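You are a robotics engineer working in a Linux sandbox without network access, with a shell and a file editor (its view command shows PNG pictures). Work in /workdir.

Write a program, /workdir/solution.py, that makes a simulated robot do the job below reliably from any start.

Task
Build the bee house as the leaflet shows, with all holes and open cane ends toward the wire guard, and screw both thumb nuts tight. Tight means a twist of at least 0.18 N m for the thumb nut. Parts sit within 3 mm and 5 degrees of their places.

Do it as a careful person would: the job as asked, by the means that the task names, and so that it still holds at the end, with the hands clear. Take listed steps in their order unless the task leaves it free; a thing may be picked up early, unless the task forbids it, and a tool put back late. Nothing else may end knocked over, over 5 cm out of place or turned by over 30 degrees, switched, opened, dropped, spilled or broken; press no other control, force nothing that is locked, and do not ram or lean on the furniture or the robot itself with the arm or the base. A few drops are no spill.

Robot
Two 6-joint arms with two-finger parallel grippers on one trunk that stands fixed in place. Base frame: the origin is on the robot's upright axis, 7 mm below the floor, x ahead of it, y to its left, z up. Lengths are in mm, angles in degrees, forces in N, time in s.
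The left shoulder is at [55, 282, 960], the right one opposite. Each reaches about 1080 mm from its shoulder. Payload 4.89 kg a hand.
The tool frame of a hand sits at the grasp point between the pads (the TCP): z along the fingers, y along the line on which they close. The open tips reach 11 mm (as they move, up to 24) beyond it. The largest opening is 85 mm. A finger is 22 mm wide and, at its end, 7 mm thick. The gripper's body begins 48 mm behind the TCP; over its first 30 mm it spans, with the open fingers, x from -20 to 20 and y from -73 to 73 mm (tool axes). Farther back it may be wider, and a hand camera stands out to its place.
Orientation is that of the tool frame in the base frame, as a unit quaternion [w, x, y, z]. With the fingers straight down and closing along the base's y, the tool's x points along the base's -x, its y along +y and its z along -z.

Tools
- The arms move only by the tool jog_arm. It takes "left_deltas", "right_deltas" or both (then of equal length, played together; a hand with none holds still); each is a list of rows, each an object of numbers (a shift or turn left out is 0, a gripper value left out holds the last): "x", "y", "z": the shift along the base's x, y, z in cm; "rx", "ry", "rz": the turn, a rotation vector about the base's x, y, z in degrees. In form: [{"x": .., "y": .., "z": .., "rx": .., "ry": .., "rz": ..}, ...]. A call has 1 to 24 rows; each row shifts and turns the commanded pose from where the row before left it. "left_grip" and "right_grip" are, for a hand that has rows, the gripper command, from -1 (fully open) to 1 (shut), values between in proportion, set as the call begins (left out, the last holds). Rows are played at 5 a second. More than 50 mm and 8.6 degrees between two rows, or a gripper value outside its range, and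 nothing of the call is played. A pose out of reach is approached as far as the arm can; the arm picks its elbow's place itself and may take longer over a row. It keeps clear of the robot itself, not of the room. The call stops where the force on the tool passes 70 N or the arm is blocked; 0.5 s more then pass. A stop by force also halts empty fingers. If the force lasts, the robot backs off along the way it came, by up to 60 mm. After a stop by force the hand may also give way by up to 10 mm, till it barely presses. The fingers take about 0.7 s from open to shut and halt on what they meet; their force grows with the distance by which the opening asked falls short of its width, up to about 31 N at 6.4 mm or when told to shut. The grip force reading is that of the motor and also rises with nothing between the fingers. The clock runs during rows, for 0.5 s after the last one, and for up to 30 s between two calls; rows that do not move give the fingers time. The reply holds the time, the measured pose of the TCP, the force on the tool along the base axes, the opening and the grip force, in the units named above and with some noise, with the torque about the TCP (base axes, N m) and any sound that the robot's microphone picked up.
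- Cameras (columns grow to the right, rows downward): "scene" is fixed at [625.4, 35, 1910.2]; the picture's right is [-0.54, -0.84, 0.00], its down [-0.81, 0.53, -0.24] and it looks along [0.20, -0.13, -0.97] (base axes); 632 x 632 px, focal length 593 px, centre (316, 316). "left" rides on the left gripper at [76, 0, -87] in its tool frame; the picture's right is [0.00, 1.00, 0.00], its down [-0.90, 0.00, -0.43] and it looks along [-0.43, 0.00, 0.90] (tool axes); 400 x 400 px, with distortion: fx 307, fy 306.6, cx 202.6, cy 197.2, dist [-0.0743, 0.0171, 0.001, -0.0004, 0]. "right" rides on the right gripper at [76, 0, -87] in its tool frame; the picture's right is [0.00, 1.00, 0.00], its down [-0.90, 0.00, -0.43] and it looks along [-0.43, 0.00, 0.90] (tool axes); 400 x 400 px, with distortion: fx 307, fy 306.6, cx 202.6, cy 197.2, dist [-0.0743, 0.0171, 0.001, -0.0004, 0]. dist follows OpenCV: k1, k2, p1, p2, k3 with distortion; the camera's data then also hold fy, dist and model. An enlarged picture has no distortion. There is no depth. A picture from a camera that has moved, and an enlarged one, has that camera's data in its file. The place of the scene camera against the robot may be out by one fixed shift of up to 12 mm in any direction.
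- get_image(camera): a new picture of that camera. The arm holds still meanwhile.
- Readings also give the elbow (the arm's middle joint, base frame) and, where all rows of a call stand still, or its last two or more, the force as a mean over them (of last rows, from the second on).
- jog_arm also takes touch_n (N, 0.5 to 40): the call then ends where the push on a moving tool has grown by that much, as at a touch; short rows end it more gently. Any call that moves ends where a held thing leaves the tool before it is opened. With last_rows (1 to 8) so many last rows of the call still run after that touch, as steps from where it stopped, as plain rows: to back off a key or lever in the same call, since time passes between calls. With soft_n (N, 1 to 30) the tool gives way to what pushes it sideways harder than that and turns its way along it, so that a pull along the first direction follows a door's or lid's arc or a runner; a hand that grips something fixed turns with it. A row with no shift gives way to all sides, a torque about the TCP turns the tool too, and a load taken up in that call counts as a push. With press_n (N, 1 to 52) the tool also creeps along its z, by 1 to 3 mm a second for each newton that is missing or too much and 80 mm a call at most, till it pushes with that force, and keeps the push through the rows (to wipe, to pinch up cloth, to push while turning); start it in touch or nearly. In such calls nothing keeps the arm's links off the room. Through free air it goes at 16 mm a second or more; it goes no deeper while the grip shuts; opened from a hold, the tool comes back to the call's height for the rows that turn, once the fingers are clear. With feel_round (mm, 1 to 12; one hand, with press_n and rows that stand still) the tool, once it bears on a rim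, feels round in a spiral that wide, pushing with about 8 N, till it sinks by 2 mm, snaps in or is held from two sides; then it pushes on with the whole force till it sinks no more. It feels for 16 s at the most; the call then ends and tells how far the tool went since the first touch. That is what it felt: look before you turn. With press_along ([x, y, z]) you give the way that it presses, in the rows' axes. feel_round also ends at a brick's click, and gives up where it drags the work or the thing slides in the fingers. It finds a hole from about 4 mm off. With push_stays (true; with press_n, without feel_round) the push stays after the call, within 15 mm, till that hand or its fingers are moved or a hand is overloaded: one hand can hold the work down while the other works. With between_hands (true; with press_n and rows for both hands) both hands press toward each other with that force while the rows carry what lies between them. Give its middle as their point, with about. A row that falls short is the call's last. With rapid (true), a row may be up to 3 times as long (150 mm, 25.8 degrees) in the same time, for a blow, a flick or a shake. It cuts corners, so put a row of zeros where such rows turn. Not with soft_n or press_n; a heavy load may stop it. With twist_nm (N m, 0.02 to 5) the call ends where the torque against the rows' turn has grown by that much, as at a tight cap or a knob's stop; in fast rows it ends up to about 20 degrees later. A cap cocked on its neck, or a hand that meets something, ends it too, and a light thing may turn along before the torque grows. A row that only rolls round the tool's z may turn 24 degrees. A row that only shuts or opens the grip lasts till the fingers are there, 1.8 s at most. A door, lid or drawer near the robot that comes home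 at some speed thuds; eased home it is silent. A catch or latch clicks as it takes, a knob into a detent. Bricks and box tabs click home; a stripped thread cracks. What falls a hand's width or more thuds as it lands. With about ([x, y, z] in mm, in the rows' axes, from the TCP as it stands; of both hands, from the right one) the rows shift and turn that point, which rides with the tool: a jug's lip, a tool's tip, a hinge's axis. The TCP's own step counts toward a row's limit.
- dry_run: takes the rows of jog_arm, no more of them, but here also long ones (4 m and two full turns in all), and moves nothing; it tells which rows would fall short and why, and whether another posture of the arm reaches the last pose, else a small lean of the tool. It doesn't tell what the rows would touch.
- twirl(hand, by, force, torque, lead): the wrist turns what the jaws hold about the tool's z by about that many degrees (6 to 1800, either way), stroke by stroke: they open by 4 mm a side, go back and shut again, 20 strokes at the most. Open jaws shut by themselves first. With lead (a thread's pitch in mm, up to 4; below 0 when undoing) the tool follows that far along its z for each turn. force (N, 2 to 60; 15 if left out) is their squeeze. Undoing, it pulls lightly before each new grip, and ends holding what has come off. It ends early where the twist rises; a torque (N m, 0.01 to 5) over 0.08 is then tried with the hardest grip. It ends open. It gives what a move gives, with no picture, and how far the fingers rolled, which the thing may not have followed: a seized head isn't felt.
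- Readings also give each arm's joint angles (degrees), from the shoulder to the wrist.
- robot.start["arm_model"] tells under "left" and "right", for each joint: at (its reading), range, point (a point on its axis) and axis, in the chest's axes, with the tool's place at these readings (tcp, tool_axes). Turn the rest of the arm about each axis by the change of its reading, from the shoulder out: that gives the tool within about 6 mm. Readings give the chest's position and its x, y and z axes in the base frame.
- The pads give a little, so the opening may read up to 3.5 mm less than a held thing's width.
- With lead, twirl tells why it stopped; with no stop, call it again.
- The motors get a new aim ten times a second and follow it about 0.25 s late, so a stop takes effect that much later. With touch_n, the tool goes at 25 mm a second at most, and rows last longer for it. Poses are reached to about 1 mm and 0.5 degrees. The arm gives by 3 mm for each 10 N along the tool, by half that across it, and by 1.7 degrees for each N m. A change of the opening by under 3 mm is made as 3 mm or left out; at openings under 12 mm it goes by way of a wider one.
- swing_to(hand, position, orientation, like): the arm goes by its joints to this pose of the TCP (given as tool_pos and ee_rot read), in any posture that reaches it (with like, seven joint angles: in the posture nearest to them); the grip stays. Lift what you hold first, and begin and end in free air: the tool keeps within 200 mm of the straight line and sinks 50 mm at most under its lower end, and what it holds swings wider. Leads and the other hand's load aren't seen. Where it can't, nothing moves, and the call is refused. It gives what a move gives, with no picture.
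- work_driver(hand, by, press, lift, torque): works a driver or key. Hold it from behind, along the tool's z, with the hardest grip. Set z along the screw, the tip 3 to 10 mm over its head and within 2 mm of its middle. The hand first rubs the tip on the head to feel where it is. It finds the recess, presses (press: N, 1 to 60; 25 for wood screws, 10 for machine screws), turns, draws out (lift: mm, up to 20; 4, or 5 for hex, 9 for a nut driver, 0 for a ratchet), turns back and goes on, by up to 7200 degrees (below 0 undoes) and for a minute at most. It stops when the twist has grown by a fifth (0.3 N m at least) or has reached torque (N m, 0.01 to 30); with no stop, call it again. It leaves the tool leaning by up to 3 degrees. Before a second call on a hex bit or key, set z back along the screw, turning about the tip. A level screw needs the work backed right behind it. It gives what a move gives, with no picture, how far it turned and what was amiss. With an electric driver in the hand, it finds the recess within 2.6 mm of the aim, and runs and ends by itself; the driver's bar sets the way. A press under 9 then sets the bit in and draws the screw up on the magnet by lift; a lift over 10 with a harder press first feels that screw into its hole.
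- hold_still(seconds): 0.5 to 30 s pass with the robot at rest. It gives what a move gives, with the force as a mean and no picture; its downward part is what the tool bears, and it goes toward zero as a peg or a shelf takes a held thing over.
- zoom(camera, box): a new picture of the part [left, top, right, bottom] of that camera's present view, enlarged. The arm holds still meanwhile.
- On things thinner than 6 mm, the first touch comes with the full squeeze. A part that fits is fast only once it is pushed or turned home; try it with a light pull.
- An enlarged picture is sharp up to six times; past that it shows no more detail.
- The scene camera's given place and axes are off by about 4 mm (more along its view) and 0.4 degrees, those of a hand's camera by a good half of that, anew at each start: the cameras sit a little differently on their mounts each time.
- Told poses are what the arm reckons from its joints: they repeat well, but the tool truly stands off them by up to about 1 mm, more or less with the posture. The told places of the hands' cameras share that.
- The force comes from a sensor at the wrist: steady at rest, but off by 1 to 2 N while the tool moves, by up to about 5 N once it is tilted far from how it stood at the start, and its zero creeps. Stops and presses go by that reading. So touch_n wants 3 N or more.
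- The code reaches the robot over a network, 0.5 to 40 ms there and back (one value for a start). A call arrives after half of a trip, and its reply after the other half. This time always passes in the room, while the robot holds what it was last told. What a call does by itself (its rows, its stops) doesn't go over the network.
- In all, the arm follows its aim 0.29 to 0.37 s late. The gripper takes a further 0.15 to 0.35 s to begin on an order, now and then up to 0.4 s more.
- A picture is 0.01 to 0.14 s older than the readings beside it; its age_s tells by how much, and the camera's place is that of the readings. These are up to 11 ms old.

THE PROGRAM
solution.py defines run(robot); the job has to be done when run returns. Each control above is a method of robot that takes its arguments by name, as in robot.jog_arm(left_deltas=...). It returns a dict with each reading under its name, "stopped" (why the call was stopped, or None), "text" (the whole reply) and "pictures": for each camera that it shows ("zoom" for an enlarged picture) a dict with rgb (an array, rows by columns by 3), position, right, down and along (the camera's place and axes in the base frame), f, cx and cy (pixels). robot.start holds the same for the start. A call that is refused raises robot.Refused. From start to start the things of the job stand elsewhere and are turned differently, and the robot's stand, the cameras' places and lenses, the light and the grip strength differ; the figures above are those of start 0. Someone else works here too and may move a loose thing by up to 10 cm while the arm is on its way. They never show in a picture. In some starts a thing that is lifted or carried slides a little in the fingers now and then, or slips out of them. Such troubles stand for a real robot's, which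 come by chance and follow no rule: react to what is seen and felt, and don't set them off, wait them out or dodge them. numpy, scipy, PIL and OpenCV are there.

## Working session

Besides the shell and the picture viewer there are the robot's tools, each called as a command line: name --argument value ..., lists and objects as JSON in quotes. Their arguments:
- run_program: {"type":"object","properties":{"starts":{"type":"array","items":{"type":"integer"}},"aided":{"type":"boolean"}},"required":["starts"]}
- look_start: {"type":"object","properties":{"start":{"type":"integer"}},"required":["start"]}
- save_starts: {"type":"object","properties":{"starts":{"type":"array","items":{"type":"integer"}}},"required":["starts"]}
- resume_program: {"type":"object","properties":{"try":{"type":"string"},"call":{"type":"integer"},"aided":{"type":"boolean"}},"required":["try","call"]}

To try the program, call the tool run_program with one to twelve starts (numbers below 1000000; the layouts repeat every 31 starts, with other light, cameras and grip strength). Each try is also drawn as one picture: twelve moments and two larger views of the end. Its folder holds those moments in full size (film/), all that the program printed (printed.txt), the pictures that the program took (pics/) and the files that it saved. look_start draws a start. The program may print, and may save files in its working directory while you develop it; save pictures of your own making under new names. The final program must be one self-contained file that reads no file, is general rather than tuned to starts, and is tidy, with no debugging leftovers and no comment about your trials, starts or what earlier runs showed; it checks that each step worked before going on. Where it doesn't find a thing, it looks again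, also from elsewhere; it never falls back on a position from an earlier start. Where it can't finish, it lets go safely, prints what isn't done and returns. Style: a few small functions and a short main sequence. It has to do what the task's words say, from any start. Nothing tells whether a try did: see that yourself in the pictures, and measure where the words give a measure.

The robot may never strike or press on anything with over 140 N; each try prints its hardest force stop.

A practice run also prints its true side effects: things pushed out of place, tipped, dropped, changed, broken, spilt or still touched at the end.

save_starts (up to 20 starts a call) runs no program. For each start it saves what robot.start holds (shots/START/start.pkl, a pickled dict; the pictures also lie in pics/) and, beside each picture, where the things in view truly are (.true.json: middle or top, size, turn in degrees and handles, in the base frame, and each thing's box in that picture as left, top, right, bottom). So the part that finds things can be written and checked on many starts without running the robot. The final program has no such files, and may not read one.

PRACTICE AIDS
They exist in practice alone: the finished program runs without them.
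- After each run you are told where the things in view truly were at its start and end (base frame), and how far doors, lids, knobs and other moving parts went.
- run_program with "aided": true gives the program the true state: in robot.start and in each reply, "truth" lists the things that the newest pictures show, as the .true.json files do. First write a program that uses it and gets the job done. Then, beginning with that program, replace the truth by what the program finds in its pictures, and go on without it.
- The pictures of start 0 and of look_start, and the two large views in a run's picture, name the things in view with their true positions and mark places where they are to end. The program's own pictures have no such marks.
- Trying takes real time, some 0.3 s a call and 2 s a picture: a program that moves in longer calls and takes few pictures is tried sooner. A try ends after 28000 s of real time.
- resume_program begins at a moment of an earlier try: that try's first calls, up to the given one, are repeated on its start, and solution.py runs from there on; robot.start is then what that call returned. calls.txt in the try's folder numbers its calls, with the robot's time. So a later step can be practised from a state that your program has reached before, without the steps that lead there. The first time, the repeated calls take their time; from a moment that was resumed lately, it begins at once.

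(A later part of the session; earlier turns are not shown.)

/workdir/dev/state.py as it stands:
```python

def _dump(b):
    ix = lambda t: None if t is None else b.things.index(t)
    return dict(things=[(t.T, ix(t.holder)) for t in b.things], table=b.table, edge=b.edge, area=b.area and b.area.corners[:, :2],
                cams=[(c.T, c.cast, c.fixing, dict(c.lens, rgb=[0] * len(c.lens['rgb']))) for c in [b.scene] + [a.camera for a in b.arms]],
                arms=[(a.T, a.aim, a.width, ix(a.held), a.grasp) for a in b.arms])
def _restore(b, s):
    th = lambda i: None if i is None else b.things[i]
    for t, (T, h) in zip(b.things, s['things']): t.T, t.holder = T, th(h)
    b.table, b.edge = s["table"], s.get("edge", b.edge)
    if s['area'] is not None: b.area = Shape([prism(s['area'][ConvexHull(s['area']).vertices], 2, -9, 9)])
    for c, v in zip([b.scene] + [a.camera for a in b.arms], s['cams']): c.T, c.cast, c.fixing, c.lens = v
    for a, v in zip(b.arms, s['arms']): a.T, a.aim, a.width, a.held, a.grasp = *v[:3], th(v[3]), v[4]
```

```bash
cd /workdir && cat src/10_geometry.py src/20_kit.py src/40_arm.py
```

```text
"""Builds the bee house of the leaflet and screws its two thumb nuts tight.

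Every part is known by its shape.  The shapes are fitted to the edges in the pictures, which
gives the places of the parts and the errors of the cameras' mounts.  For each step of the
leaflet a grasp is chosen that is within reach and clear of everything else; the part is then
picked, measured in the hand, lowered by feel and looked at in its place.

Lengths are in mm, angles in degrees, forces in N; poses are 4 x 4 matrices in the base frame.
"""
from contextlib import suppress
from copy import copy
from functools import lru_cache
from itertools import product

import cv2
import numpy as np
from numpy.linalg import inv, norm
from scipy.spatial import ConvexHull
from scipy.spatial.transform import Rotation


class Trouble(Exception):
    """A step did not work out."""


# ------------------------------------------------------------------------------------ geometry

SIDES = (-1, 1)
UP = np.array([0.0, 0.0, 1.0])


def unit(v):
    return v / (norm(v, axis=-1, keepdims=True) + 1e-12)


def shift(x=0.0, y=0.0, z=0.0):
    T = np.eye(4)
    T[:3, 3] = x, y, z
    return T


def turn(x=0.0, y=0.0, z=0.0):
    T = np.eye(4)
    T[:3, :3] = cv2.Rodrigues(np.radians([float(x), float(y), float(z)]))[0]
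    return T


def turn_of(T):
    return Rotation.from_matrix(T[:3, :3]).as_rotvec(degrees=True)


def placed(T, points):
    return points @ T[:3, :3].T + T[:3, 3]


def moved(T, step):
    """T after a step [shift, turn] in base axes about its own origin."""
    return shift(*(T[:3, 3] + step[:3])) @ turn(*step[3:]) @ shift(*-T[:3, 3]) @ T


def step_between(A, B):
    return np.r_[B[:3, 3] - A[:3, 3], turn_of(B @ inv(A))]


def bearing(v):
    return np.degrees(np.arctan2(v[1], v[0]))


def wrapped(angle):
    return (angle + 180) % 360 - 180


def prism(outline, axis, low, high):
    return np.vstack([np.insert(np.array(outline, float), axis, end, axis=1) for end in (low, high)])


def box(x0, x1, y0, y1, z0, z1):
    return prism([(x0, y0), (x1, y0), (x1, y1), (x0, y1)], 2, z0, z1)


def ring(centre, radius, axis=2, count=20):
    a = np.arange(count) * 2 * np.pi / count
    return np.insert(radius * np.c_[np.cos(a), np.sin(a)], axis, 0, axis=1) + centre


def along(starts, ends, spacing=3.0):
    """Points on straight lines, each with the direction of its line."""
    counts = np.maximum(1, np.round(norm(ends - starts, axis=1) / spacing)).astype(int)
    line = np.repeat(np.arange(len(counts)), counts)
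    part = np.concatenate([(np.arange(n) + 0.5) / n for n in counts])[:, None]
    return np.c_[starts[line] + part * (ends - starts)[line], unit(ends - starts)[line]]


def around(loop):
    return along(loop, np.roll(loop, 1, axis=0))


def prism_edges(corners):
    low, high = np.split(corners, 2)
    return np.vstack([around(low), around(high), along(low, high)])


class Shape:
    """A rigid body made of convex prisms and of cylinders (end, other end, radius).

    marks are closed outlines on its faces, such as the rims of holes."""

    def __init__(self, prisms=(), cylinders=(), marks=()):
        self.cylinders = [(np.array(a, float), np.array(b, float), r) for a, b, r in cylinders]
        drums = [np.vstack([ring(end, r, np.argmax(abs(b - a)), 12) for end in (a, b)]) for a, b, r in self.cylinders]
        rims = [ring(end, 1.01 * r, np.argmax(abs(b - a))) for a, b, r in self.cylinders for end in (a, b)]
        solids = [*prisms, *drums]
        faces = [np.unique(ConvexHull(corners).equations.round(5), axis=0) for corners in solids]
        self.solids = [(f[:, :3].astype("f4"), f[:, 3:].astype("f4")) for f in faces]
        self.corners = np.vstack(solids)
        self.corners = self.corners[ConvexHull(self.corners).vertices]
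        self.low, self.high = self.corners.min(0), self.corners.max(0)
        self.middle = (self.low + self.high) / 2
        self.radius = norm(self.corners - self.middle, axis=1).max()
        self.wire = np.vstack([prism_edges(corners)[:, :3] for corners in solids])
        self.edges = np.vstack([self.outer(prism_edges(p)) for p in prisms] + [around(m) for m in [*marks, *rims]])

    def distance(self, points):
        """How far points are outside the body at least; below 0 inside."""
        columns = points.T.astype("f4")
        return np.min([(normals @ columns + offsets).max(0) for normals, offsets in self.solids], axis=0)

    def outer(self, edges):
        """Those edge points at which the whole body has a corner that juts out."""
        a = np.arange(24)[:, None, None] * np.pi / 12
        u = unit(np.cross(edges[:, 3:], [0.31, 0.57, 0.76]))
        probes = edges[:, :3] + 0.2 * (u * np.cos(a) + np.cross(edges[:, 3:], u) * np.sin(a))
        return edges[(self.distance(probes.reshape(-1, 3)).reshape(24, -1) < 0).sum(0) < 11]

    def hides(self, points, eye, margin):
        """Which points the body, grown by margin, hides from the eye; the eye's own casing hides nothing."""
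        hidden, columns = np.zeros(len(points), bool), points.T.astype("f4")
        for normals, offsets in self.solids:
            here, there = normals @ columns + offsets - margin, normals @ eye[:, None].astype("f4") + offsets - margin
            part = here / np.where(here == there, 1e-6, here - there)
            enters = np.where(here > 0, np.where(there > 0, 2, part), 0).max(0)
            hidden |= (there > 12).any() & (enters < np.where((here <= 0) & (there > 0), part, 1).min(0))
        return hidden

    def contours(self, eye):
        """The edge points [place, direction], with the sides that cylinders show to the eye."""
        edges = [self.edges]
        for a, b, r in self.cylinders:
            side = r * unit(np.cross(b - a, eye - a))
            edges.append(along(np.array([a + side, a - side]), np.array([b + side, b - side]), 2.0))
        return np.vstack(edges)

    def outline(self, eye):
        edges = self.contours(eye)
        return edges[~self.hides(edges[:, :3], eye, -0.1)]


# ------------------------------------------------------------------------------------- the kit
# A part's frame is that of the finished house: x along the ridge, y toward the back panel, z up.
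# Its origin is in the middle of the underside; that of a cane is in the middle of its axis.

ROD_X, ROD_TOP = 91.0, 177.6
FLOOR_TOP, SLOT_Y, SLOT_BOTTOM = 24.0, 58.0, 12.0
ROOF_TOP, NUT_TOP, PANEL_END, PANEL_TOP, RACK_PITCH = 42.0, 15.3, 95.0, 110.4, 33.0
UPRIGHT, TURNED, FLIPPED, TIPPED = np.eye(4), turn(z=180), turn(y=180), turn(x=90)
NOWHERE = np.eye(4)  # the pose of what has not been found: under the robot, in nothing's way
COLOURS = {  # the ranges of hue, of saturation and of brightness against the table's
    "red": (-12, 14, 0.33, 1, 0.3, 9), "wood": (14, 44, 0.22, 0.72, 0.36, 9), "yellow": (37, 66, 0.28, 1, 0.3, 9),
    "brass": (35, 82, 0.2, 1, 0.3, 9), "cane": (31, 64, 0.15, 0.68, 0.3, 9), "green": (58, 160, 0.13, 1, 0.2, 9),
    "blue": (192, 228, 0.26, 1, 0.3, 9), "paper": (0, 360, 0, 0.19, 1.12, 9), "cream": (37, 66, 0.1, 1, 1.12, 9),
    "dark": (0, 360, 0, 1, 0, 0.42)}
IN_GLARE = {"brass": "paper", "yellow": "cream"}  # what a shiny colour may look like


def spots(colour, xs, ys, zs):
    return [(colour, point) for point in product(xs, ys, zs)]


class Thing:
    """A shape with spots of known colour on it, and its pose T.

    twins are the turns that leave it the same, doubles those that leave it nearly so,
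    and rests are the poses in which it can lie on a table."""

    def __init__(self, name, kind, shape, coloured, twins=(), doubles=(), rests=()):
        self.name, self.kind, self.shape, self.T = name, kind, shape, NOWHERE
        self.colours = np.array([list(COLOURS).index(colour) for colour, _ in coloured], int)
        self.spots = np.array([point for _, point in coloured], float)
        self.twins, self.doubles = ([shift(*shape.middle) @ T @ shift(*-shape.middle) for T in (UPRIGHT, *turns)]
                                    for turns in (twins, doubles))
        self.rests = [shift(z=-placed(T, shape.corners)[:, 2].min()) @ T for T in (UPRIGHT, *rests)]
        self.seat = self.holder = self.source = None

    @property
    def middle(self):
        return placed(self.T, self.shape.middle)


def corners_of(things):
    return np.vstack([placed(thing.T, thing.shape.corners) for thing in things])


def put(things, T):
    """Move things as one, so that the first comes to the pose T."""
    move = T @ inv(things[0].T)
    for thing in things:
        thing.T = move @ thing.T


def pegs(end, centres, gaps, top):
    starts, ends = np.r_[-end, centres + gaps / 2], np.r_[centres - gaps / 2, end]
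    return [box(x0, x1, 31 * s, 41 * s, 0, top) for x0, x1 in zip(starts, ends) for s in SIDES]


def make_floor():
    slots = [box(-95.7, 95.7, s * SLOT_Y - 5.1, s * SLOT_Y + 5.1, FLOOR_TOP, 0)[:4] for s in SIDES]
    rods = [((s * ROD_X, 0, FLOOR_TOP - 5), (s * ROD_X, 0, ROD_TOP - 1), 3.0) for s in SIDES]
    shape = Shape([box(-115, 115, -75, 75, 0, FLOOR_TOP)], rods, slots)
    coloured = spots("wood", (-108, -70, -25, 25, 70, 108), (-69, -40, -14, 14, 40, 69), [FLOOR_TOP])
    return Thing("floor", "floor", shape, coloured, [TURNED])


def make_tray(colour, height, count, pitch, width, peg_top):
    nests = (np.arange(count) - (count - 1) / 2) * pitch
    solids = [box(-102, 102, -50, 50, 0, 8), box(-90, 90, 46.5, 50, 0, 17), *pegs(80, nests, width + 1.2, peg_top)]
    solids += [box(80 * s, 102 * s, -50, 50, 0, height) for s in SIDES]
    shape = Shape(solids, marks=[ring((s * ROD_X, 0, height), 3.95) for s in SIDES])
    coloured = spots(colour, (-94, 94), (-43, -25, 25, 43), [height]) + spots(colour, (-50, 0, 50), (-15, 15), [8])
    tray = Thing(f"{colour} tray", "tray", shape, coloured, doubles=[TURNED])
    tray.nests = nests
    return tray


def make_block():
    holes = [ring((x, -45, z), 3.8, 1, 12) for x, z in product((-16, 0, 16), (9.5, 24.5))]
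    coloured = spots("wood", (-20, 0, 20), (-39, -13, 13, 39), (0, 34))
    coloured += spots("wood", (-26, 26), (-35, 0, 35), (12, 22))
    coloured += spots("dark", (-16, 0, 16), [-45], (9.5, 24.5)) + spots("wood", (-16, 0, 16), [45], (9.5, 24.5))
    shape = Shape([box(-26, 26, -45, 45, 0, 34)], marks=holes)
    return Thing("drilled block", "block", shape, coloured, [FLIPPED], [TURNED], [turn(y=90), TIPPED, TIPPED @ TURNED])


def make_cane(name, radius):
    bore = ring((0, -45, 0), radius - 2, 1)[np.r_[1:10, 8:1:-1]]
    shape = Shape(cylinders=[((0, -45, 0), (0, 39, 0), radius), ((0, 39, 0), (0, 45, 0), radius)], marks=[bore])
    bands = [("cane", y) for y in (-41, -20, 0, 18, 35)] + [("green", 42)]
    coloured = [(colour, point) for colour, y in bands for point in ring((0, y, 0), radius, 1, 12)]
    return Thing(name, "cane", shape, coloured, doubles=[TURNED])


def make_panel(name, open_frame):
    solids, wires, twins = [box(-PANEL_END, PANEL_END, -4.5, 4.5, 0, PANEL_TOP)], [], [TURNED]
    coloured = spots("wood", (-85, -45, 0, 45, 85), [0], (0, PANEL_TOP))
    coloured += spots("wood", (-89, 89), (-4.5, 4.5), (30, 55, 80))
    coloured += spots("wood", (-60, 0, 60), (-4.5, 4.5), (13, 105))
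    if open_frame:
        solids = [box(-PANEL_END, PANEL_END, -4.5, 4.5, *z) for z in ((0, 16), (100.4, PANEL_TOP))]
        solids += [box(83 * s, PANEL_END * s, -4.5, 4.5, 0, PANEL_TOP) for s in SIDES]
        wires = [np.array([(-80, 0, z), (80, 0, z)]) for z in (37.5, 58.5, 79.5)]
    else:
        twins += [FLIPPED, FLIPPED @ TURNED]
    return Thing(name, "panel", Shape(solids, marks=wires), coloured, twins, [FLIPPED] * open_frame, [TIPPED])


def make_roof():
    solids = [prism([(-85, 0), (85, 0), (85, 7), (15, 28), (-15, 28), (-85, 7)], 0, -120, 120),
              box(-120, 120, -15, 15, 0, ROOF_TOP)]
    shape = Shape(solids, marks=[ring((s * ROD_X, 0, ROOF_TOP), 3.9) for s in SIDES])
    xs = (-112, -60, 0, 60, 112)
    coloured = spots("red", xs, (-78, 78), (0, 9.2)) + spots("red", xs, [0], (0, ROOF_TOP))
    return Thing("roof", "roof", shape, coloured, [TURNED])


def make_nut():
    shape = Shape(cylinders=[((0, 0, 5.3), (0, 0, NUT_TOP), 13.85), ((0, 0, 0), (0, 0, 5.3), 7.5)],
                  marks=[ring((0, 0, z), 4.0) for z in (0, NUT_TOP)])
    coloured = [("brass", point) for z in (5.3, NUT_TOP) for point in ring((0, 0, z), 10, 2, 8)]
    twins = [turn(z=yaw) for yaw in range(30, 360, 30)]
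    return Thing("thumb nut", "nut", shape, coloured, twins, [FLIPPED], [TIPPED, FLIPPED])


def make_rack():
    nests = np.arange(-4, 5) * RACK_PITCH
    solids = [box(-151, 151, -50, 50, 0, 6), *pegs(152, nests, 19.5, 11)]
    coloured = spots("wood", np.linspace(-145, 145, 11), (-44, 44), [6]) + spots("cane", nests, (-25, 25), [15])
    return Thing("cane rack", "holder", Shape(solids), coloured, doubles=[TURNED])


def make_stand():
    coloured = spots("wood", (-100, -50, 0, 50, 100), (-35, 35), [20]) + spots("wood", (-80, 0, 80), (-22, 22), [114])
    return Thing("panel stand", "holder", Shape([box(-105, 105, -40, 40, 0, 20)]), coloured, doubles=[TURNED])


def make_leaflet():
    sheet = [("paper", (0.5 * s, y, 0.866 * s)) for y, s in product((-204, -100, 0, 100, 204), (5, 100, 200, 294))]
    return Thing("leaflet", "holder", Shape([prism([(0, 0), (150, 260), (150, 0)], 1, -210, 210)]), sheet)


def make_parts():
    """The parts in the leaflet's order, each with its seat on the floor."""
    layers = [(make_tray("green", 44, 2, 72, 52, 17), [make_block() for _ in range(2)]),
              (make_tray("yellow", 30, 4, 35, 18, 15.5), [make_cane("thick cane", 9.0) for _ in range(4)]),
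              (make_tray("blue", 25, 5, 29, 13, 14.5), [make_cane("thin cane", 6.5) for _ in range(5)])]
    seats, height = [], FLOOR_TOP
    for tray, fillers in layers:
        seats.append((tray, shift(z=height)))
        seats += [(filler, shift(x, 0, height + 8 - filler.shape.low[2])) for filler, x in zip(fillers, tray.nests)]
        height += tray.shape.high[2]
    seats += [(make_panel("wire guard", True), shift(0, -SLOT_Y, SLOT_BOTTOM)),
              (make_panel("back panel", False), shift(0, SLOT_Y, SLOT_BOTTOM)), (make_roof(), shift(z=height))]
    seats += [(make_nut(), shift(s * ROD_X, 0, height + ROOF_TOP)) for s in SIDES]
    for part, seat in seats:
        part.seat = seat
    return [part for part, _ in seats]


# ---------------------------------------------------------------------------------------- arms

DOWN = turn(y=180)
ROW_UNITS = np.array([10, 10, 10, 1, 1, 1])
UPPER_ARM, FOREARM, WRIST_OFFSET, WRIST_LINK, HAND_LENGTH = 425.0, 392.0, 134.0, 100.0, 242.0
LINK_SIZES = (UPPER_ARM + 60, 75), (FOREARM + 60, 68), (WRIST_OFFSET + 55, 66), (WRIST_LINK + 55, 66), (110, 48)
LINKS = [Shape(cylinders=[((0, 0, -65), (0, 0, length), radius)]) for length, radius in LINK_SIZES]


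def tip_of(width):
    """How far the finger tips reach beyond the TCP at an opening."""
    return np.sqrt(57.49 ** 2 - (width / 2 - 5.7) ** 2) - 33


@lru_cache(None)
def hand_shape(width):
    h, t = width / 2, tip_of(width)
    finger = [(11, [(h, t), (h + 6.6, t), (h + 6.6, t - 37.5), (h, t - 37.5)]),
              (7.5, [(h + 5, t - 6.3), (h + 11.1, t - 6.3), (h + 13.1, t - 11.3), (h + 13.1, t - 38), (h + 5, t - 38)]),
              (14, [(h + 1, t - 38), (h + 14, t - 38), (h + 32, t - 45), (h + 38, t - 60), (h / 2, t - 60)]),
              (18, [(h / 2, t - 60), (h + 38, t - 60), (64 + h / 5, -66), (64 + h / 5, -92), (5, -92)])]
    solids = [prism([(s * y, z) for y, z in outline], 0, -x, x) for x, outline in finger for s in SIDES]
    solids += [prism([(-20, -48), (20, -48), (42, -80), (42, -100), (-42, -100), (-42, -80)], 0, -20, 20),
               prism([(63, -92), (84, -82), (100, -106), (78, -117)], 1, -15, 15),
               prism([(30, -118), (72, -98), (76, -106), (30, -128)], 1, -6, 6), box(-56, -30, -17, 17, -122, -83)]
    return Shape(solids, [((0, 0, -135), (0, 0, -97), 38.5)])


@lru_cache(None)
def pad_shape(width):
    """The pads as the hand's own camera sees them."""
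    h, t = width / 2, tip_of(width)
    outline = [(-11, t - 37.5), (11, t - 37.5), (11, t - 4), (7, t), (-7, t), (-11, t - 4)]
    return Shape([prism(outline, 1, s * h, s * (h + 1.6)) for s in SIDES],
                 marks=[box(11, 11, s * (h + 1.6), s * (h + 6.7), t - 37.5, t - 4)[[1, 2, 6, 5]] for s in SIDES])


def body(shape, T):
    """A passing stand-in for a piece of the robot or for what it carries."""
    thing = Thing("robot", "robot", shape, [])
    thing.T = T
    return thing


def pointing(start, end, y=(0.31, 0.57, 0.76)):
    z = unit(end - start)
    x = unit(np.cross(y, z))
    return np.vstack([np.c_[x, np.cross(z, x), z, start], [0, 0, 0, 1]])


def line(A, B, pace=45.0, long_way=False):
    """Eased poses from A to B.  What is level at both ends stays level."""
    q = Rotation.from_matrix((B @ inv(A))[:3, :3]).as_quat()
    yaw = wrapped(2 * bearing(q[[3, 2]]))
    tilt, way = turn_of(turn(z=-yaw) @ B @ inv(A)), B[:3, 3] - A[:3, 3]
    yaw -= long_way * np.copysign(360, yaw)
    count = int(max(norm(way) / pace, np.hypot(yaw, norm(tilt)) / min(8.2, pace / 3)))
    parts = np.cumsum([0.3, 0.7, *[1] * count, 0.6, 0.3, 0.1]) / (count + 2)
    return [moved(moved(A, np.r_[part * way, part * tilt]), np.r_[0, 0, 0, 0, 0, part * yaw]) for part in parts]


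def is_level(T):
    """Whether the fingers close one above the other at a tool pose."""
    return abs(T[2, 1]) > 0.8


def short_of(T, distance):
    """A pose on the way to a hold: over it, or behind it if it is level."""
    return T @ shift(z=-distance) if is_level(T) else shift(z=distance) @ T


class Arm:
    """One arm: its readings, the pose it was last sent to (aim) and the thing it holds."""

    def __init__(self, robot, name):
        self.robot, self.name, self.held, self.grasp = robot, name, None, None
        self.shoulder = np.add(robot.start["chest position"], robot.start["arm_model"][name]["point"][0])
        self.side = np.sign(self.shoulder[1])
        self.home = shift(*self.shoulder + [310, 30 * self.side, -90]) @ DOWN
        self.read(robot.start)
        self.aim = self.T
        self.camera = Camera(robot, name, self)

    def read(self, reply):
        self.T = shift(*reply[f"{self.name}_tool_pos"])
        self.T[:3, :3] = Rotation.from_quat(np.roll(reply[f"{self.name}_ee_rot"], -1)).as_matrix()
        self.force, self.torque = (np.array(reply[f"{self.name}_ft_{what}"]) for what in ("force", "torque"))
        self.width = float(np.clip(reply[f"{self.name}_grip_width"], 0, 86))
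        if self.held:
            self.held.T = self.T @ inv(self.grasp)

    @property
    def at_home(self):
        return norm(self.T[:3, 3] - self.home[:3, 3]) < 10

    def wrist_of(self, T):
        """For tool poses: the wrist's three joints from the forearm on, and the elbow's axis."""
        last = T[..., :3, 3] - HAND_LENGTH * T[..., :3, 2]
        x, y, _ = np.moveaxis(last - self.shoulder, -1, 0)
        heading = np.arctan2(y, x) + self.side * np.arcsin(WRIST_OFFSET / np.maximum(np.hypot(x, y), WRIST_OFFSET))
        axis = np.stack([-np.sin(heading), np.cos(heading), 0 * heading], -1)
        middle = last - WRIST_LINK * unit(np.cross(T[..., :3, 2], axis))
        return middle + self.side * WRIST_OFFSET * axis, middle, last, axis

    def spin_of(self, T):
        _, middle, last, _ = self.wrist_of(T)
        return bearing([((middle - last) * T[..., :3, k]).sum(-1) for k in (0, 1)])

    def elbow_of(self, wrist, axis):
        way, span = unit(wrist - self.shoulder), norm(wrist - self.shoulder, axis=-1, keepdims=True)
        foot = np.minimum(UPPER_ARM, (UPPER_ARM ** 2 - FOREARM ** 2 + span ** 2) / (2 * span))
        return self.shoulder + foot * way + np.sqrt(UPPER_ARM ** 2 - foot ** 2) * np.cross(way, axis)

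    def spare_reach(self, T):
        """How much farther the arm could stretch at tool poses; below 0 where it can't take them."""
        def pitch(link):
            return bearing([np.cross(link, axis)[..., 2], link[..., 2]])

        first, middle, last, axis = self.wrist_of(T)
        span, bend = first - self.shoulder, pitch(last - middle) - pitch(first - self.elbow_of(first, axis))
        easy = (abs(self.spin_of(T)) < 171) & (abs((axis * T[..., :3, 2]).sum(-1)) < 0.9)
        easy &= (bend < 177) & (np.cross(span, axis)[..., 2] > 150)
        return np.where(easy, UPPER_ARM + FOREARM - 7 - norm(span, axis=-1), -999.0)

    def drawn_in(self, T):
        """The pose, shifted level toward the shoulder as far as the arm's length demands."""
        span = self.wrist_of(T)[0] - self.shoulder
        excess = norm(span[:2]) - np.sqrt(max(0, (UPPER_ARM + FOREARM - 7.5) ** 2 - span[2] ** 2))
        return shift(*-max(0, excess) * unit(span[:2])) @ T

    def bodies(self, T=None, width=None):
        """The hand and the links at a tool pose."""
        T, width = self.T if T is None else T, self.width if width is None else width
        first, middle, last, axis = self.wrist_of(T)
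        elbow = self.elbow_of(first, axis)
        ends = [(self.shoulder + middle - first, elbow + middle - first), (elbow, first), (first, middle),
                (middle, last), (last, T[:3, 3])]
        return [body(hand_shape(round(width)), T)] + [body(link, pointing(*end)) for link, end in zip(LINKS, ends)]

    def row(self, T):
        """The row that moves the aim on to a pose."""
        row = (step_between(self.aim, T) / ROW_UNITS).round(2)
        self.aim = moved(self.aim, row * ROW_UNITS)
        return dict(zip(("x", "y", "z", "rx", "ry", "rz"), row.tolist()))

    def jog(self, poses, width=None, **options):
        """Go through the poses, five a second.  Returns why the arm stopped short, or None."""
        if width is not None:
            options[f"{self.name}_grip"] = float(np.clip(1 - 2 * width / 85, -1, 1))
        for start in range(0, len(poses), 24):
            options[f"{self.name}_deltas"] = [self.row(T) for T in poses[start:start + 24]]
            reply = self.robot.jog_arm(**options)
            self.read(reply)
            if reply["stopped"]:
                self.aim = self.T
                if "left the tool" in reply["stopped"]:
                    self.held = None
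                    raise Trouble(f"something slipped out of the {self.name} hand")
                return reply["stopped"]
        return None

    def move(self, poses, width=None):
        """Go through the poses in free air."""
        stop = self.jog(poses + poses[-1:], width)
        if stop or norm(self.T[:3, 3] - self.aim[:3, 3]) > 6:
            self.aim = self.T
            raise Trouble(f"the {self.name} arm stopped short ({stop})")

    def grip(self, width):
        self.jog([self.aim], width)

    def rise(self, height):
        """Go straight up, slowly at first."""
        first, top = (self.drawn_in(shift(z=z) @ self.aim) for z in (min(height, 25), height))
        self.move(line(self.aim, first, 8)[:-2] + line(first, top, 16)[1:])

    def let_go(self, opening, height):
        self.held = None
        self.grip(max(opening, self.width + 4))
        if is_level(self.aim):
            self.move(line(self.aim, short_of(self.aim, height), 10))
        self.rise(height)

    def rub(self, poses):
        """Go through the poses pressing lightly down, as far as that works, and lift off."""
        with suppress(Trouble):  # a loss of touch is reported as a slip
            self.jog([self.aim] * 2 + poses, press_n=6, press_along=[0, 0, -1])
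        with suppress(Trouble):
            self.jog(line(self.aim, shift(z=15) @ self.aim, 6))
        self.aim = self.T

    def settle(self, T):
        """Come to a pose as closely as the joints' play allows, by dropping onto it anew."""
        self.move(line(self.aim, T, 20))
        points = placed(inv(self.grasp), self.held.shape.corners * [0.8, 0.8, 0]) if self.held else np.zeros((1, 3))
        for k in range(6):
            if norm((placed(self.T, points) - placed(T, points))[:, :2], axis=1).max() < 0.6 + 0.05 * k:
                break
            self.move([shift(z=4) @ self.aim, moved(self.aim, 0.5 * step_between(self.T, T))])
        note('settled', k, step_between(self.T, T))

    def lower(self, depth, force=5.0, way=-UP):
        """Go down, or another way, by feel.  Returns how much of the depth was left at the touch."""
        goal = self.T[:3, 3] @ way + depth
        heights = np.r_[np.arange(depth, 9, -5.0)[1:], np.arange(min(8, depth - 1), 0, -2.0), 0]
        self.jog([shift(*(depth - height) * way) @ self.aim for height in heights], touch_n=force)
        note('lowered', depth, 'left', round(goal - self.T[:3, 3] @ way, 1), self.force, self.torque)
        return goal - self.T[:3, 3] @ way
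```

```bash
cd /workdir && cat src/50_bench.py src/55_survey.py; cat tmp/study6.py
```

```text
# ------------------------------------------------------------------------------------ the bench

def gap_between(a, b, far):
    """Roughly the distance between two things, up to far."""
    for one, other in ((a, b), (b, a)):
        T, low, high = inv(other.T) @ one.T, other.shape.low - far, other.shape.high + far
        corners = placed(T, one.shape.corners)
        if (corners.min(0) > high).any() or (corners.max(0) < low).any():
            break
        points = placed(T, one.shape.wire)
        far = other.shape.distance(points[((points > low) & (points < high)).all(1)]).min(initial=far)
        if far <= 0:
            break
    return far


def clearance(bodies, obstacles, far):
    middles, radii = np.reshape([o.middle for o in obstacles], (-1, 3)), np.array([o.shape.radius for o in obstacles])
    for one in bodies:
        for near in np.flatnonzero(norm(middles - one.middle, axis=1) < radii + one.shape.radius + far):
            far = gap_between(one, obstacles[near], far) if far > 0 else far
    return far


class Bench:
    """The robot and all that is known of the things on its table."""

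    def __init__(self, robot):
        self.robot, self.scene = robot, Camera(robot, "scene")
        self.arms = [Arm(robot, "left"), Arm(robot, "right")]
        self.floor, self.rack, self.stand, self.leaflet = make_floor(), make_rack(), make_stand(), make_leaflet()
        self.parts = make_parts()
        self.things = [self.leaflet, self.floor, self.rack, self.stand, *self.parts]
        self.table = 740.0  # a usual height, till it has been measured
        self.edge = shift(-999)  # on the table's front edge, with x pointing inward; out of reach till it has been seen
        self.area = None

    def mark_area(self):
        """The table surely reaches as far as the things on it stand."""
        feet = corners_of(self.things)[:, :2]
        self.area = Shape([prism(feet[ConvexHull(feet).vertices], 2, -9, 9)])

    def of_kind(self, *kinds):
        return [thing for kind in kinds for thing in self.things if thing.kind == kind]

    def lot(self, thing):
        """The thing and all that rests in it."""
        return [thing] + [part for part in self.parts if part.holder is thing]

    @property
    def house(self):
        return self.lot(self.floor)

    def obstacles(self, *leaving_out):
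        leaving_out += tuple(arm.held for arm in self.arms)
        return [thing for thing in self.things if thing not in leaving_out]

    def supports(self, thing):
        """Whether the thing would rest on something, neither floating nor sunk into the table."""
        height = corners_of([thing])[:, 2].min() - self.table
        return height > -3 and clearance([thing], self.obstacles(*self.lot(thing)), min(height, 3)) < 3

    def off_table(self, thing):
        """How far a thing is over the table or in front of it."""
        corners = corners_of([thing])
        return max(corners[:, 2].min() - self.table, ((self.edge[:3, 3] - corners) @ self.edge[:3, 0]).min())

    def room(self, arm, T, width, obstacles, load=None, far=20.0):
        """How far the arm at a pose, with a load (thing, grasp), keeps off obstacles and table."""
        bodies = arm.bodies(T, width)
        far = min(far, *map(self.off_table, bodies))
        return clearance(bodies + ([body(load[0].shape, T @ inv(load[1]))] if load else []), obstacles, far)

    def route(self, arm, A, B, width, obstacles, load=None):
        """The lowest clear way up, across and down from one tool pose to another, or None."""
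        def clear(poses, margin):
            return all(self.room(arm, T, width, obstacles, load, margin) >= margin for T in poses)

        margins = [self.room(arm, T, width, obstacles, load, 16) for T in (A, B)]
        margins = min(margins[0], 0.7 * margins[0]) - 0.5, max(0, 0.7 * margins[1] - 0.5)
        for lift, long_way in sorted(product(range(0, 330, 30), (False, True)), key=lambda way: way[0] + 400 * way[1]):
            above = [shift(z=max(A[2, 3], B[2, 3]) + lift - T[2, 3]) @ T for T in (A, B)]
            tops = [arm.drawn_in(T) for T in above]
            legs = [(A, above[0], False), (*tops, long_way), (above[1], B, False)]
            up, across, down = ([arm.drawn_in(T) for T in line(P, Q, 20, way)] for P, Q, way in legs)
            if ((arm.spare_reach(np.array(across)) > -5).all() and clear(tops + across, 16)
                    and clear(up, margins[0]) and clear(down, margins[1])):
                poses = [T for P, Q, way in legs if not np.allclose(P, Q) for T in line(P, Q, 42, way)]
                return [arm.drawn_in(T) for T in poses] + [B]
        return None

    def in_the_way(self, arm):
        other_arm = [b for other in self.arms if other is not arm for b in other.bodies()]
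        return [thing for thing in self.things if thing is not arm.held] + other_arm

    def travel(self, arm, T, width=None):
        """Take the arm to a pose, and its fingers to an opening, around everything else."""
        load = arm.held and (arm.held, arm.grasp)
        way = self.route(arm, arm.aim, T, max(arm.width, width or 0), self.in_the_way(arm), load)
        if way is None:
            raise Trouble(f"there is no clear way for the {arm.name} arm")
        arm.move(way, width)

    def park(self, sparing=None):
        """Draw the idle arms back from the table."""
        for arm in self.arms:
            if arm is not sparing and not arm.held and not arm.at_home:
                self.travel(arm, arm.home)

    def look(self, camera, points=None, margin=15.0):
        robot = [b for arm in self.arms for b in arm.bodies()]
        return View(camera.picture(points, margin), camera, self.things + robot)

    def view_from_hand(self, things, arms, liking, margin):
        """Look at things from the free viewpoint whose line of sight is liked best."""
        corners, choices = corners_of(things), []
        middle = (corners.min(0) + corners.max(0)) / 2
        distance = max(200, 1.7 * norm(corners - middle, axis=1).max() + 50)
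        for arm, yaw, lean, farther in product(arms, range(0, 360, 15), (-25, 0, 20, 40), (0, 60, 130)):
            camera = turn(z=yaw) @ DOWN @ turn(y=-lean) @ arm.camera.fixing
            sight = camera[:3, :3] @ unit(np.array([0, -0.1, 1]))
            camera[:3, 3] = middle - (distance + farther) * sight
            T = camera @ inv(arm.camera.fixing)
            effort = norm(turn_of(T @ inv(arm.T))) / 400 + norm(middle - arm.shoulder) / 300 + farther / 200
            if arm.spare_reach(T) > 0 and abs(arm.spin_of(T)) < 150:
                hidden = np.any([hidden_by(t, corners, camera[:3, 3], -3) for t in self.obstacles(*things)], axis=0)
                choices.append((effort + (lean > 20) + 3 * hidden.mean() - liking(sight), arm, T))
        for _, arm, T in sorted(choices, key=lambda choice: choice[0]):
            busy = [b for other in self.arms if other.held for b in [other.held, *other.bodies()]]
            if self.room(arm, T, 85, self.obstacles() + busy, far=40) >= 40:
                self.park(arm)
                self.travel(arm, T, 85)
                return self.look(arm.camera, corners, margin)
        raise Trouble(f"no hand can get a view of the {things[0].name}")


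# -------------------------------------------------------------------------------------- survey

def overviews(bench, place=None):
    """More and more pictures of the table: round a place, of all of it, then from the hands."""
    for points in [None] if place is None else [np.array([place, [*place[:2], bench.table]]), None]:
        bench.park()
        yield bench.look(bench.scene, points, 190)
    posts = grid((540, 740), range(-600, 601, 240), [bench.table + 350])
    for post in posts if place is None else posts[np.argsort(norm(posts + [130, 0, 0] - place, axis=1))]:
        arm = min(bench.arms, key=lambda arm: norm(post - arm.shoulder))
        bench.park(arm)
        bench.travel(arm, arm.drawn_in(shift(*post) @ DOWN), 85)
        yield bench.look(arm.camera)


def either_way(bench, views, things, spread):
    """Search for the things as they stand and as their double; keep the better and return its merit."""
    def rated(merit):
        return merit * (spread is not ANYHOW or bench.supports(first)), first.T

    first, found = things[0], []
    for T in first.T @ first.doubles:
        put(things, T)
        found.append(rated(search_freely(views, things) if spread is ANYHOW else search_near(views, things, spread)))
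    found += [rated(refined(views, things, T @ double, spread)[0]) for _, T in found for double in first.doubles[1:]]
    note('either', np.array([m for m, _ in found]))
    return keep_best(things, found)


def inspect(bench, thing, arms, spread=ON_TABLE, least=FOUND):
    """Measure a roughly known thing from near by.  Returns the views, or none if it isn't there."""
    def showing_an_end(sight):
        return -3 * sight[2] - weight * abs(abs(sight @ depth) - slant)

    def from_another_side(sight):
        return -12 * abs(sight @ unit(thing.middle - views[0].T[:3, 3]) - 0.75)

    lot, depth = bench.lot(thing), thing.T[:3, 1]
    slant, margin = 0.6 if thing.kind == "block" else 0.4, 50 if spread is ANYHOW else 35
    weight = 8 * (1 - abs(depth[2])) * (thing.kind in ("tray", "block", "cane", "panel") or thing is bench.stand)
    try:
        views = [bench.view_from_hand(lot, arms, showing_an_end, margin)]
        if spread is ANYHOW:
            views.append(bench.view_from_hand(lot, [views[0].camera.arm], from_another_side, margin))
    except Trouble:
        return []
    for view in views:
        view.ignore([other for other in bench.obstacles(*lot) if spread is ANYHOW])
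    merit = either_way(bench, views, lot, spread)
    note('inspect', thing.name, views[0].camera.name, round(merit, 2), step_between(shift(z=bench.table), thing.T), bench.supports(thing))
    return views if merit > least else []


def sightings(bench, thing, view, yaw):
    """The poses in which the view may show the thing, the likeliest first."""
    lot, loose = bench.lot(thing), thing in bench.parts
    view.ignore(bench.obstacles(*lot))
    found = [(search_table(view, lot, turn(z=yaw) @ rest, bench.table, stacked) - 0.05 * stacked, thing.T)
             for stacked in {False, loose} for rest in thing.rests]
    note('FIND', thing.name, view.camera.name, *[f"{m:.2f} {step_between(shift(z=bench.table), T).round().astype(int)}" for m, T in found])
    return [T for merit, T in sorted(found, key=lambda guess: -guess[0])[:3] if merit > FOUND / 2]


def find(bench, thing):
    """Find a thing that is not where it should be, however it lies."""
    lot, last = bench.lot(thing), thing.T
    spread = ANYHOW if thing in bench.parts else ON_TABLE
    for count, view in enumerate(overviews(bench, thing.middle if thing.middle[2] > bench.table else None)):
        for T in sightings(bench, thing, view, bearing(last[:3, 0])):
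            put(lot, T)
            if inspect(bench, thing, bench.arms, spread, max(FOUND, SURE - 0.06 * count)):
                return
        put(lot, NOWHERE)
    put(lot, last)
    raise Trouble(f"the {thing.name} can't be found")


def locate(bench, thing):
    """Measure a thing anew, wherever it is.  A view counts only if it was aimed at where the thing turns out to be."""
    before, least = thing.T, SURE if thing in bench.parts else FOUND
    for _ in range(2):
        aim = thing.middle
        if not (bench.supports(thing) and inspect(bench, thing, bench.arms, least=least)):
            break
        if norm(thing.middle - aim) < 20:
            return
    put(bench.lot(thing), before)
    find(bench, thing)


def find_table_edge(bench):
    """Find the line in front of all the things at which the table's colour ends.  Returns a pose under it."""
    def colours(points):
        pixels = view.pixels(points * [1, 1, 0] + bench.table * UP)[0].astype("f4")
        return np.log(10 + cv2.remap(view.image, pixels, None, cv2.INTER_LINEAR, borderMode=cv2.BORDER_REPLICATE))

    view, ways = next(overviews(bench)), [turn(z=yaw) for yaw in np.arange(-22, 22, 0.25)]
    lines = np.array([way @ shift((bench.area.corners @ way[:3, 0]).min() - gap)
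                      for way in ways for gap in range(-5, 145)])
    points = lines[:, None, :3, 3] + np.arange(-400, 401, 20)[:, None] * lines[:, None, :3, 1]
    outside, inside = (colours(points + 3 * side * lines[:, None, :3, 0]) for side in SIDES)
    grey = np.median(colours(bench.area.wire[None]), axis=1)
    merits = np.median(norm(outside - inside, axis=2) - 1.5 * norm(inside - grey, axis=2), axis=1)
    note('edge', merits.max(), step_between(np.eye(4), lines[merits.argmax()]), merits.argmax() % 150, merits.reshape(-1, 150).max(0)[abs(np.arange(150) - merits.argmax() % 150) > 9].max())
    if merits.max() < 0.15:
        raise Trouble("the table's edge can't be found")
    return lines[merits.argmax()]


def in_rack(cane, nest):
    return shift(RACK_PITCH * nest, 0, 6 + cane.shape.high[2])


def fill_holders(bench):
    """Assume canes in the rack and panels in the stand, to search for each lot as a whole."""
    for cane, nest in zip(bench.of_kind("cane"), (-3, -1, 1, 3, -4, -2, 0, 2, 4)):
        cane.holder, cane.T = bench.rack, in_rack(cane, nest)
    for panel, side in zip(bench.of_kind("panel"), SIDES):
        panel.holder, panel.T = bench.stand, shift(0, 22 * side, 6)


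def sort_canes(bench, views):
    """Find in which nest of the rack each cane lies, and which way round.  Returns those not there."""
    def best_of(poses):
        return best_guess(views, [cane], guesses(views, [cane], poses, shifts, 1.5), ON_TABLE / 4, FINE)

    nests, canes = set(range(-4, 5)), bench.of_kind("cane")
    shifts = grid(range(-4, 5), range(-10, 11)) @ bench.rack.T[:3, :3].T
    for cane in canes:
        cane.T = NOWHERE
    for cane in canes:
        best_of([bench.rack.T @ in_rack(cane, nest) @ way for nest in nests for way in cane.doubles])
        merit = best_of(cane.T @ cane.doubles)
        note(cane.name, round(merit, 2), step_between(np.eye(4), inv(bench.rack.T) @ cane.T))
        if merit > FOUND:
            nests.discard(round((inv(bench.rack.T) @ cane.T)[0, 3] / RACK_PITCH))
        else:
            cane.holder, cane.T = None, NOWHERE
    refined(views, [bench.rack], bench.rack.T, ON_TABLE, COARSE)
    return [cane for cane in canes if not cane.holder]


def calibrate_on_pads(arm):
    """Find where the hand's camera sits from how it sees its own finger pads."""
    pairs, shifts = [], grid(*[range(-10, 11)] * 3)
    for width in (20, 50, 85):
        arm.grip(width)
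        pads = body(pad_shape(arm.width), arm.T)
        pairs.append((View(arm.camera.picture(corners_of([pads]), 9), arm.camera, []), pads))
    score = sum(edge_score(view, placed_edges(pads.T, Sight(view, pads).edges), shifts, 1.5) for view, pads in pairs)
    arm.camera.T = arm.camera.T @ shift(*-shifts[score.argmax()] @ pairs[0][0].T[:3, :3])
    fit(pairs, [([arm.camera], None, np.repeat([1, 0.1], 3))], (0.7, 0.5, 0.4))
    return pairs


def calibrate_hand(bench, arm):
    """Find how the hand's camera is mounted.  Returns the table's height as this hand sees it."""
    for thing in sorted(bench.of_kind("tray", "roof", "floor"), key=lambda thing: norm(thing.middle - arm.shoulder)):
        bench.view_from_hand([thing], [arm], lambda sight: 0, 60)
        pairs = calibrate_on_pads(arm)
        if views := inspect(bench, thing, [arm], AT_ANY_HEIGHT):
            for side in SIDES:
                views.append(bench.view_from_hand([thing], [arm], lambda sight: 3 * min(0.5, side * sight[1]), 12))
            freedoms = [([arm.camera], None, np.repeat([1, 0.3], 3)), ([thing], shift(*thing.middle), AT_ANY_HEIGHT)]
            fit(pairs + [(view, thing) for view in views], freedoms, CLOSE)
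            note('mount', arm.name, step_between(np.eye(4), arm.camera.T), [round(merit_of([view], [thing]), 2) for view in views], thing.T[2, 3])
            if all(Sight(view, thing).hits().mean() > 0.65 for view in views):
                return thing.T[2, 3]
    raise Trouble(f"the {arm.name} hand's camera could not be calibrated")


def calibrate_scene(bench):
    """Find how the scene camera is mounted from the things that the hands have measured."""
    view, things, true = next(overviews(bench)), bench.of_kind("floor", "roof", "tray", "block"), bench.floor.T
    search_near([view], things, np.repeat([10, 0.5], 3))
    bench.scene.T = inv(view.told) @ true @ inv(bench.floor.T) @ view.T
    put(things, true)
    fit(product([view], things), [([bench.scene], None, np.repeat([10, 0.5], 3))], COARSE)
    search_near([view], [bench.leaflet])
    note('scene', step_between(np.eye(4), bench.scene.T), merit_of([view], things))


def spot_all(bench, things):
    """Find roughly where the things stand, from as many overviews as that takes."""
    missing = list(things)
    for view in overviews(bench):
        for thing in list(missing):
            merit = search_table(view, bench.lot(thing), thing.rests[0], bench.table)
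            note('coarse', view.camera.name, thing.name, round(merit, 2))
            if merit > FOUND:
                view.ignore(bench.lot(thing))
                missing.remove(thing)
            else:
                put(bench.lot(thing), NOWHERE)
        if not missing:
            return
    raise Trouble(f"the {missing[0].name} can't be found")


def survey(bench):
    """Draw the arms back, find everything from above and measure it from the hands."""
    for arm in bench.arms:
        over_home = shift(z=max(0, arm.T[2, 3] - arm.home[2, 3])) @ arm.home
        arm.move(line(arm.aim, over_home) + line(over_home, arm.home))
    fill_holders(bench)
    things = [*bench.of_kind("roof", "floor"), bench.rack, *bench.of_kind("tray"), bench.stand,
              *bench.of_kind("block", "nut")]
    spot_all(bench, [bench.leaflet, *things])
    bench.table = np.mean([calibrate_hand(bench, arm) for arm in bench.arms])
    for thing in (bench.leaflet, *things):
        put(bench.lot(thing), shift(z=bench.table - thing.T[2, 3]) @ thing.T)
    seen = {thing: inspect(bench, thing, bench.arms) for thing in sorted(things, key=lambda thing: thing.T[1, 3])}
    lost = [thing for thing in things if not seen[thing]]
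    for thing in lost:
        put(bench.lot(thing), NOWHERE)
    for thing in lost:
        find(bench, thing)
    calibrate_scene(bench)
    for cane in sort_canes(bench, seen[bench.rack] or inspect(bench, bench.rack, bench.arms)):
        find(bench, cane)
    bench.mark_area()
import sys; sys.path.insert(0,'/workdir/dev')
import lib
from lib import *
from multiprocessing import Pool
lib.note=lambda *a:None
def plan(b):
    out=[]
    for p in b.parts:
        tag=''
        for _ in range(5):
            w=direct_way(b,p)
            if w or p.T[2,3]<1: break
            r=None
            for rest,*legs in relays(b,p):
                if legs[0] and (r:=relay_way(b,p,rest,legs)): break
            if r: p.T,p.holder=r[2],None; tag+=r[0].name[0]+'>'
            elif p.kind=='roof':
                try: st,a,g,T=hook_way(b,p); p.T=moved(p.T,st); tag+='h%d>'%(norm(st))
                except Trouble: break
            elif p.holder or all(seat_strain(a,p,g,b.floor.T)==np.inf for a in b.arms for g in seat_grasps(b,p)): tag+='SEAT' ; break
            else:
                try: st,a,g,T=dragging_way(b,p); p.T=moved(p.T,st); tag+='DRAG%d>'%norm(st[:2])
                except Trouble: break
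        if not w and p.T[2,3]>1: tag+=str(p.middle.round()); pickle.dump(lib._dump(b),open('/workdir/tmp/bad_%s_%d.pkl'%(b.key,b.parts.index(p)),'wb'))
        if w:
            like,arm,g,T=w; like.T,like.holder=p.T,p.holder
            if tag: out.append(p.name.split()[0][:5]+':'+tag+arm.name[0].upper())
        else: out.append(p.name+':'+tag+('XXX' if p.T[2,3]>1 else '?'))
        p.T,p.holder=b.floor.T@p.seat,b.floor
    for n in b.of_kind('nut'):
        try: turning_way(b,n)
        except Trouble: out.append('turnXXX')
    return ' '.join(out)
def real(s):
    import re
    tag=f'{26 if s<212 else 27:03d}:{s}'; i=int(re.search(r'\[(\d+) \d+s\] floor',open(rundir(tag)+'/out.txt').read())[1])
    b=Bench(Replay(tag)); S=states(tag); restore(b,S[min(k for k in S if k>i)])
    for a in b.arms: a.T=a.aim=a.home
    return b
def one(a):
    s,table=a
    b=layout(s) if s<200 else real(s); t0=time.time(); rnd=np.random.default_rng([s,table])
    b.key=f'{s}_{table}'
    for t in b.things:
        if t.T[2,3]>1: t.T=shift(z=table-b.table)@t.T
    b.table=table
    tops=[t for t in b.things if t.T[2,3]>1 and not t.holder and t is not b.leaflet]
    for t in tops*2:
        T=t.T; others=b.obstacles(*b.lot(t)); r0=norm(t.middle[:2])
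        for _ in range(30):
            yaw={'floor':30,'block':90,'nut':90,'roof':15}.get(t.kind,5+10*(t is b.stand))
            put(b.lot(t),moved(T,np.r_[rnd.uniform(-15,15,2),0,0,0,rnd.uniform(-yaw,yaw)+180*(t.kind=='tray' and rnd.random()<.1)]))
            if clearance(b.lot(t),others,12)>=12: break
        else: put(b.lot(t),T)
    keep=b.things; b.things=[t for t in keep if t.T[2,3]>1]; b.mark_area(); b.things=keep
    try: step,F,arm,g,T=floor_way(b)
    except Trouble as e: return print(s,table,e,'XXX')
    keep=[(t.T,t.holder) for t in b.things]; res=[]
    for side in [rnd.choice(SIDES)]:
        for t,(T,h) in zip(b.things,keep): t.T,t.holder=T,h
        for t in b.things:
            if t.T[2,3]>1 and not t.holder: put(b.lot(t),moved(t.T,np.r_[rnd.normal(0,1,2),0,0,0,rnd.normal(0,.4)]))
        b.floor.T=moved(F,np.r_[rnd.uniform(0,3),rnd.uniform(-3,3),0,0,0,1.5*side])
        res.append(plan(b))
    print('%2d %d'%(s,table),'%3d %3d %3d |'%tuple(step[[0,1,5]]),' | '.join(dict.fromkeys(res)),'%.0fs'%(time.time()-t0),flush=True)
if __name__=='__main__':
    with Pool(2) as p: p.map(one,eval(sys.argv[1]),1)
```

```bash
cd /workdir && ls tmp/bad_*.pkl && cat tmp/t_bad.py && cat dev/lib.py | head -60 && cat dev/build.sh && nproc
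```

```text
tmp/bad_208_743_0.pkl
tmp/bad_217_739_3.pkl
tmp/bad_222_736_0.pkl
import sys; sys.path.insert(0,"/workdir/dev"); from lib import *
ims=[]
for f in sys.argv[1:] or sorted(glob.glob('/workdir/tmp/bad_*')):
    b=Bench(Replay('027:212')); restore(b,pickle.load(open(f,'rb'))); p=b.parts[int(f[:-4].split('_')[-1])]
    G=grasps_of(p); H=holds(b,p,G); S=seat_grasps(b,p)
    print(f,p.name,vec(p.T),'reach',[sum(strain(a,p.T@g.G,PICK_RISE)<np.inf for g in G) for a in b.arms],'holds',[sum(k[0] is a for k in H) for a in b.arms],
      'seat',[sum(seat_strain(a,p,g,b.floor.T)<np.inf for g in S) for a in b.arms],'both',sum(g in S and seat_strain(a,p,g,b.floor.T)<np.inf for a,g in H),'press',len(holds(b,p,press_grasps(p))))
    im=np.full((500,900,3),255,'u1'); px=lambda q:np.c_[450-q[:,1]/2,(1350-q[:,0])/2].astype('i4')
    cv2.polylines(im,[cv2.convexHull(px(b.area.corners))],True,(200,200,200))
    for t in b.things: cv2.polylines(im,[cv2.convexHull(px(corners_of([t])))],True,(0,0,255) if t is p else (0,160,0) if t is b.floor else (0,0,0))
    ims.append(im[:,50:850])
while len(ims)%2: ims.append(ims[0]*0)
cv2.imwrite('/workdir/tmp/a.png',np.vstack([np.hstack(ims[k:k+2]) for k in range(0,len(ims),2)]))
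import sys,glob,pickle,time; sys.path.insert(0,'/workdir/dev')
exec(compile(''.join(open(f).read() for f in sorted(glob.glob('/workdir/src/*.py'))),'/workdir/tmp/all.py','exec'))
open('/workdir/tmp/all.py','w').write(''.join(open(f).read() for f in sorted(glob.glob('/workdir/src/*.py'))))
from tr import truth; from mont import load
from show import grid as tiles, last
np.set_printoptions(suppress=True,precision=2,linewidth=200)
def overlay(view,things,size=800):
    k=size/view.size[0]; im=cv2.resize(view.image,(size,size),interpolation=cv2.INTER_CUBIC).clip(0,255).astype('u1')
    for t in things:
        if t.T is None: continue
        s=Sight(view,t)
        if len(s.edges)<3: continue
        s.match(.8)
        for q,h in zip(view.pixels(placed(t.T,s.edges[:,:3]))[0],s.hits()): cv2.circle(im,tuple((((q+.5)*k-.5)*16).astype(int)),20,(0,255,255) if h else (255,0,255),-1,cv2.LINE_AA,4)
    return im
def note(*a): print(*a)
def rundir(tag):
    if tag=='-': return last()
    return sorted(glob.glob(f'/workdir/runs/{tag}'.replace(':','_start')) or glob.glob(f'/workdir/runs/{tag}_*') or glob.glob(f'/workdir/runs/*_{tag}'))[-1]
def records(tag):
    out=[]
    with open(rundir(tag)+'/rec.pkl','rb') as f:
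        while True:
            try: out.append(pickle.load(f))
            except EOFError: return out
def decoded(r): return dict(r,pictures={c:dict(p,rgb=cv2.imdecode(p['rgb'],1)) for c,p in r['pictures'].items()})
class End(BaseException): pass
class Replay:
    class Refused(Exception): pass
    def __init__(s,tag,stop=None):
        s.L=records(tag); s.start=decoded(s.L[0][2]); s.i=0; s.stop=stop or len(s.L)-1
    def __getattr__(s,n):
        def call(**k):
            if s.i>=s.stop: raise End
            s.i+=1
            if s.L[s.i][0]!=n: print('diverged at',s.i,n,s.L[s.i][0]); raise End
            return decoded(s.L[s.i][2])
        return call
def all_views(tag,only=None):
    r=Replay(tag); b=Bench(r); out=[]; TR=[]
    for i,(n,k,rep) in enumerate(r.L):
        for x in rep.get('truth') or []:
            if not any(y['name']==x['name'] and y['centre']==x['centre'] for y in TR): TR.append(x)
        if 'left_tool_pos' in rep:
            for a in b.arms: a.read(rep)
        if n=='zoom' and (only is None or i in only):
            cam={'scene':b.scene,'left':b.arms[0].camera,'right':b.arms[1].camera}[k['camera']]
            v=View(decoded(rep)['pictures']['zoom'],cam,b.things+[x for a in b.arms for x in a.bodies()]); v.i=i
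            if cam.arm: v.tool,v.w=cam.arm.T,cam.arm.width
            out.append(v)
    return b,out,TR
def vec(T): return np.r_[T[:3,3],turn_of(T)]
def layout(s):
    class R: start=load(s)
    b=Bench(R); TR=truth(s); used=[]
    for t in b.things: t.T=None
    for t in b.things:
        for x in TR:
            if t.name.split()[-1] in x['name'] and abs(x['size'][2]-(t.shape.high-t.shape.low)[2])<1.6 and x not in used:
                used.append(x); t.T=shift(*x['centre'])@turn(z=x['yaw'])@shift(*-t.shape.middle); break
#!/bin/bash
# build.sh final | dev [probe.py]
cd /workdir
if [ "$1" = final ]; then cat src/*.py | grep -v '^\s*note(' > solution.py; else cat src/*.py dev/state.py $2 dev/wrap.py > solution.py; fi
python -m py_compile solution.py && wc -l solution.py
2
```

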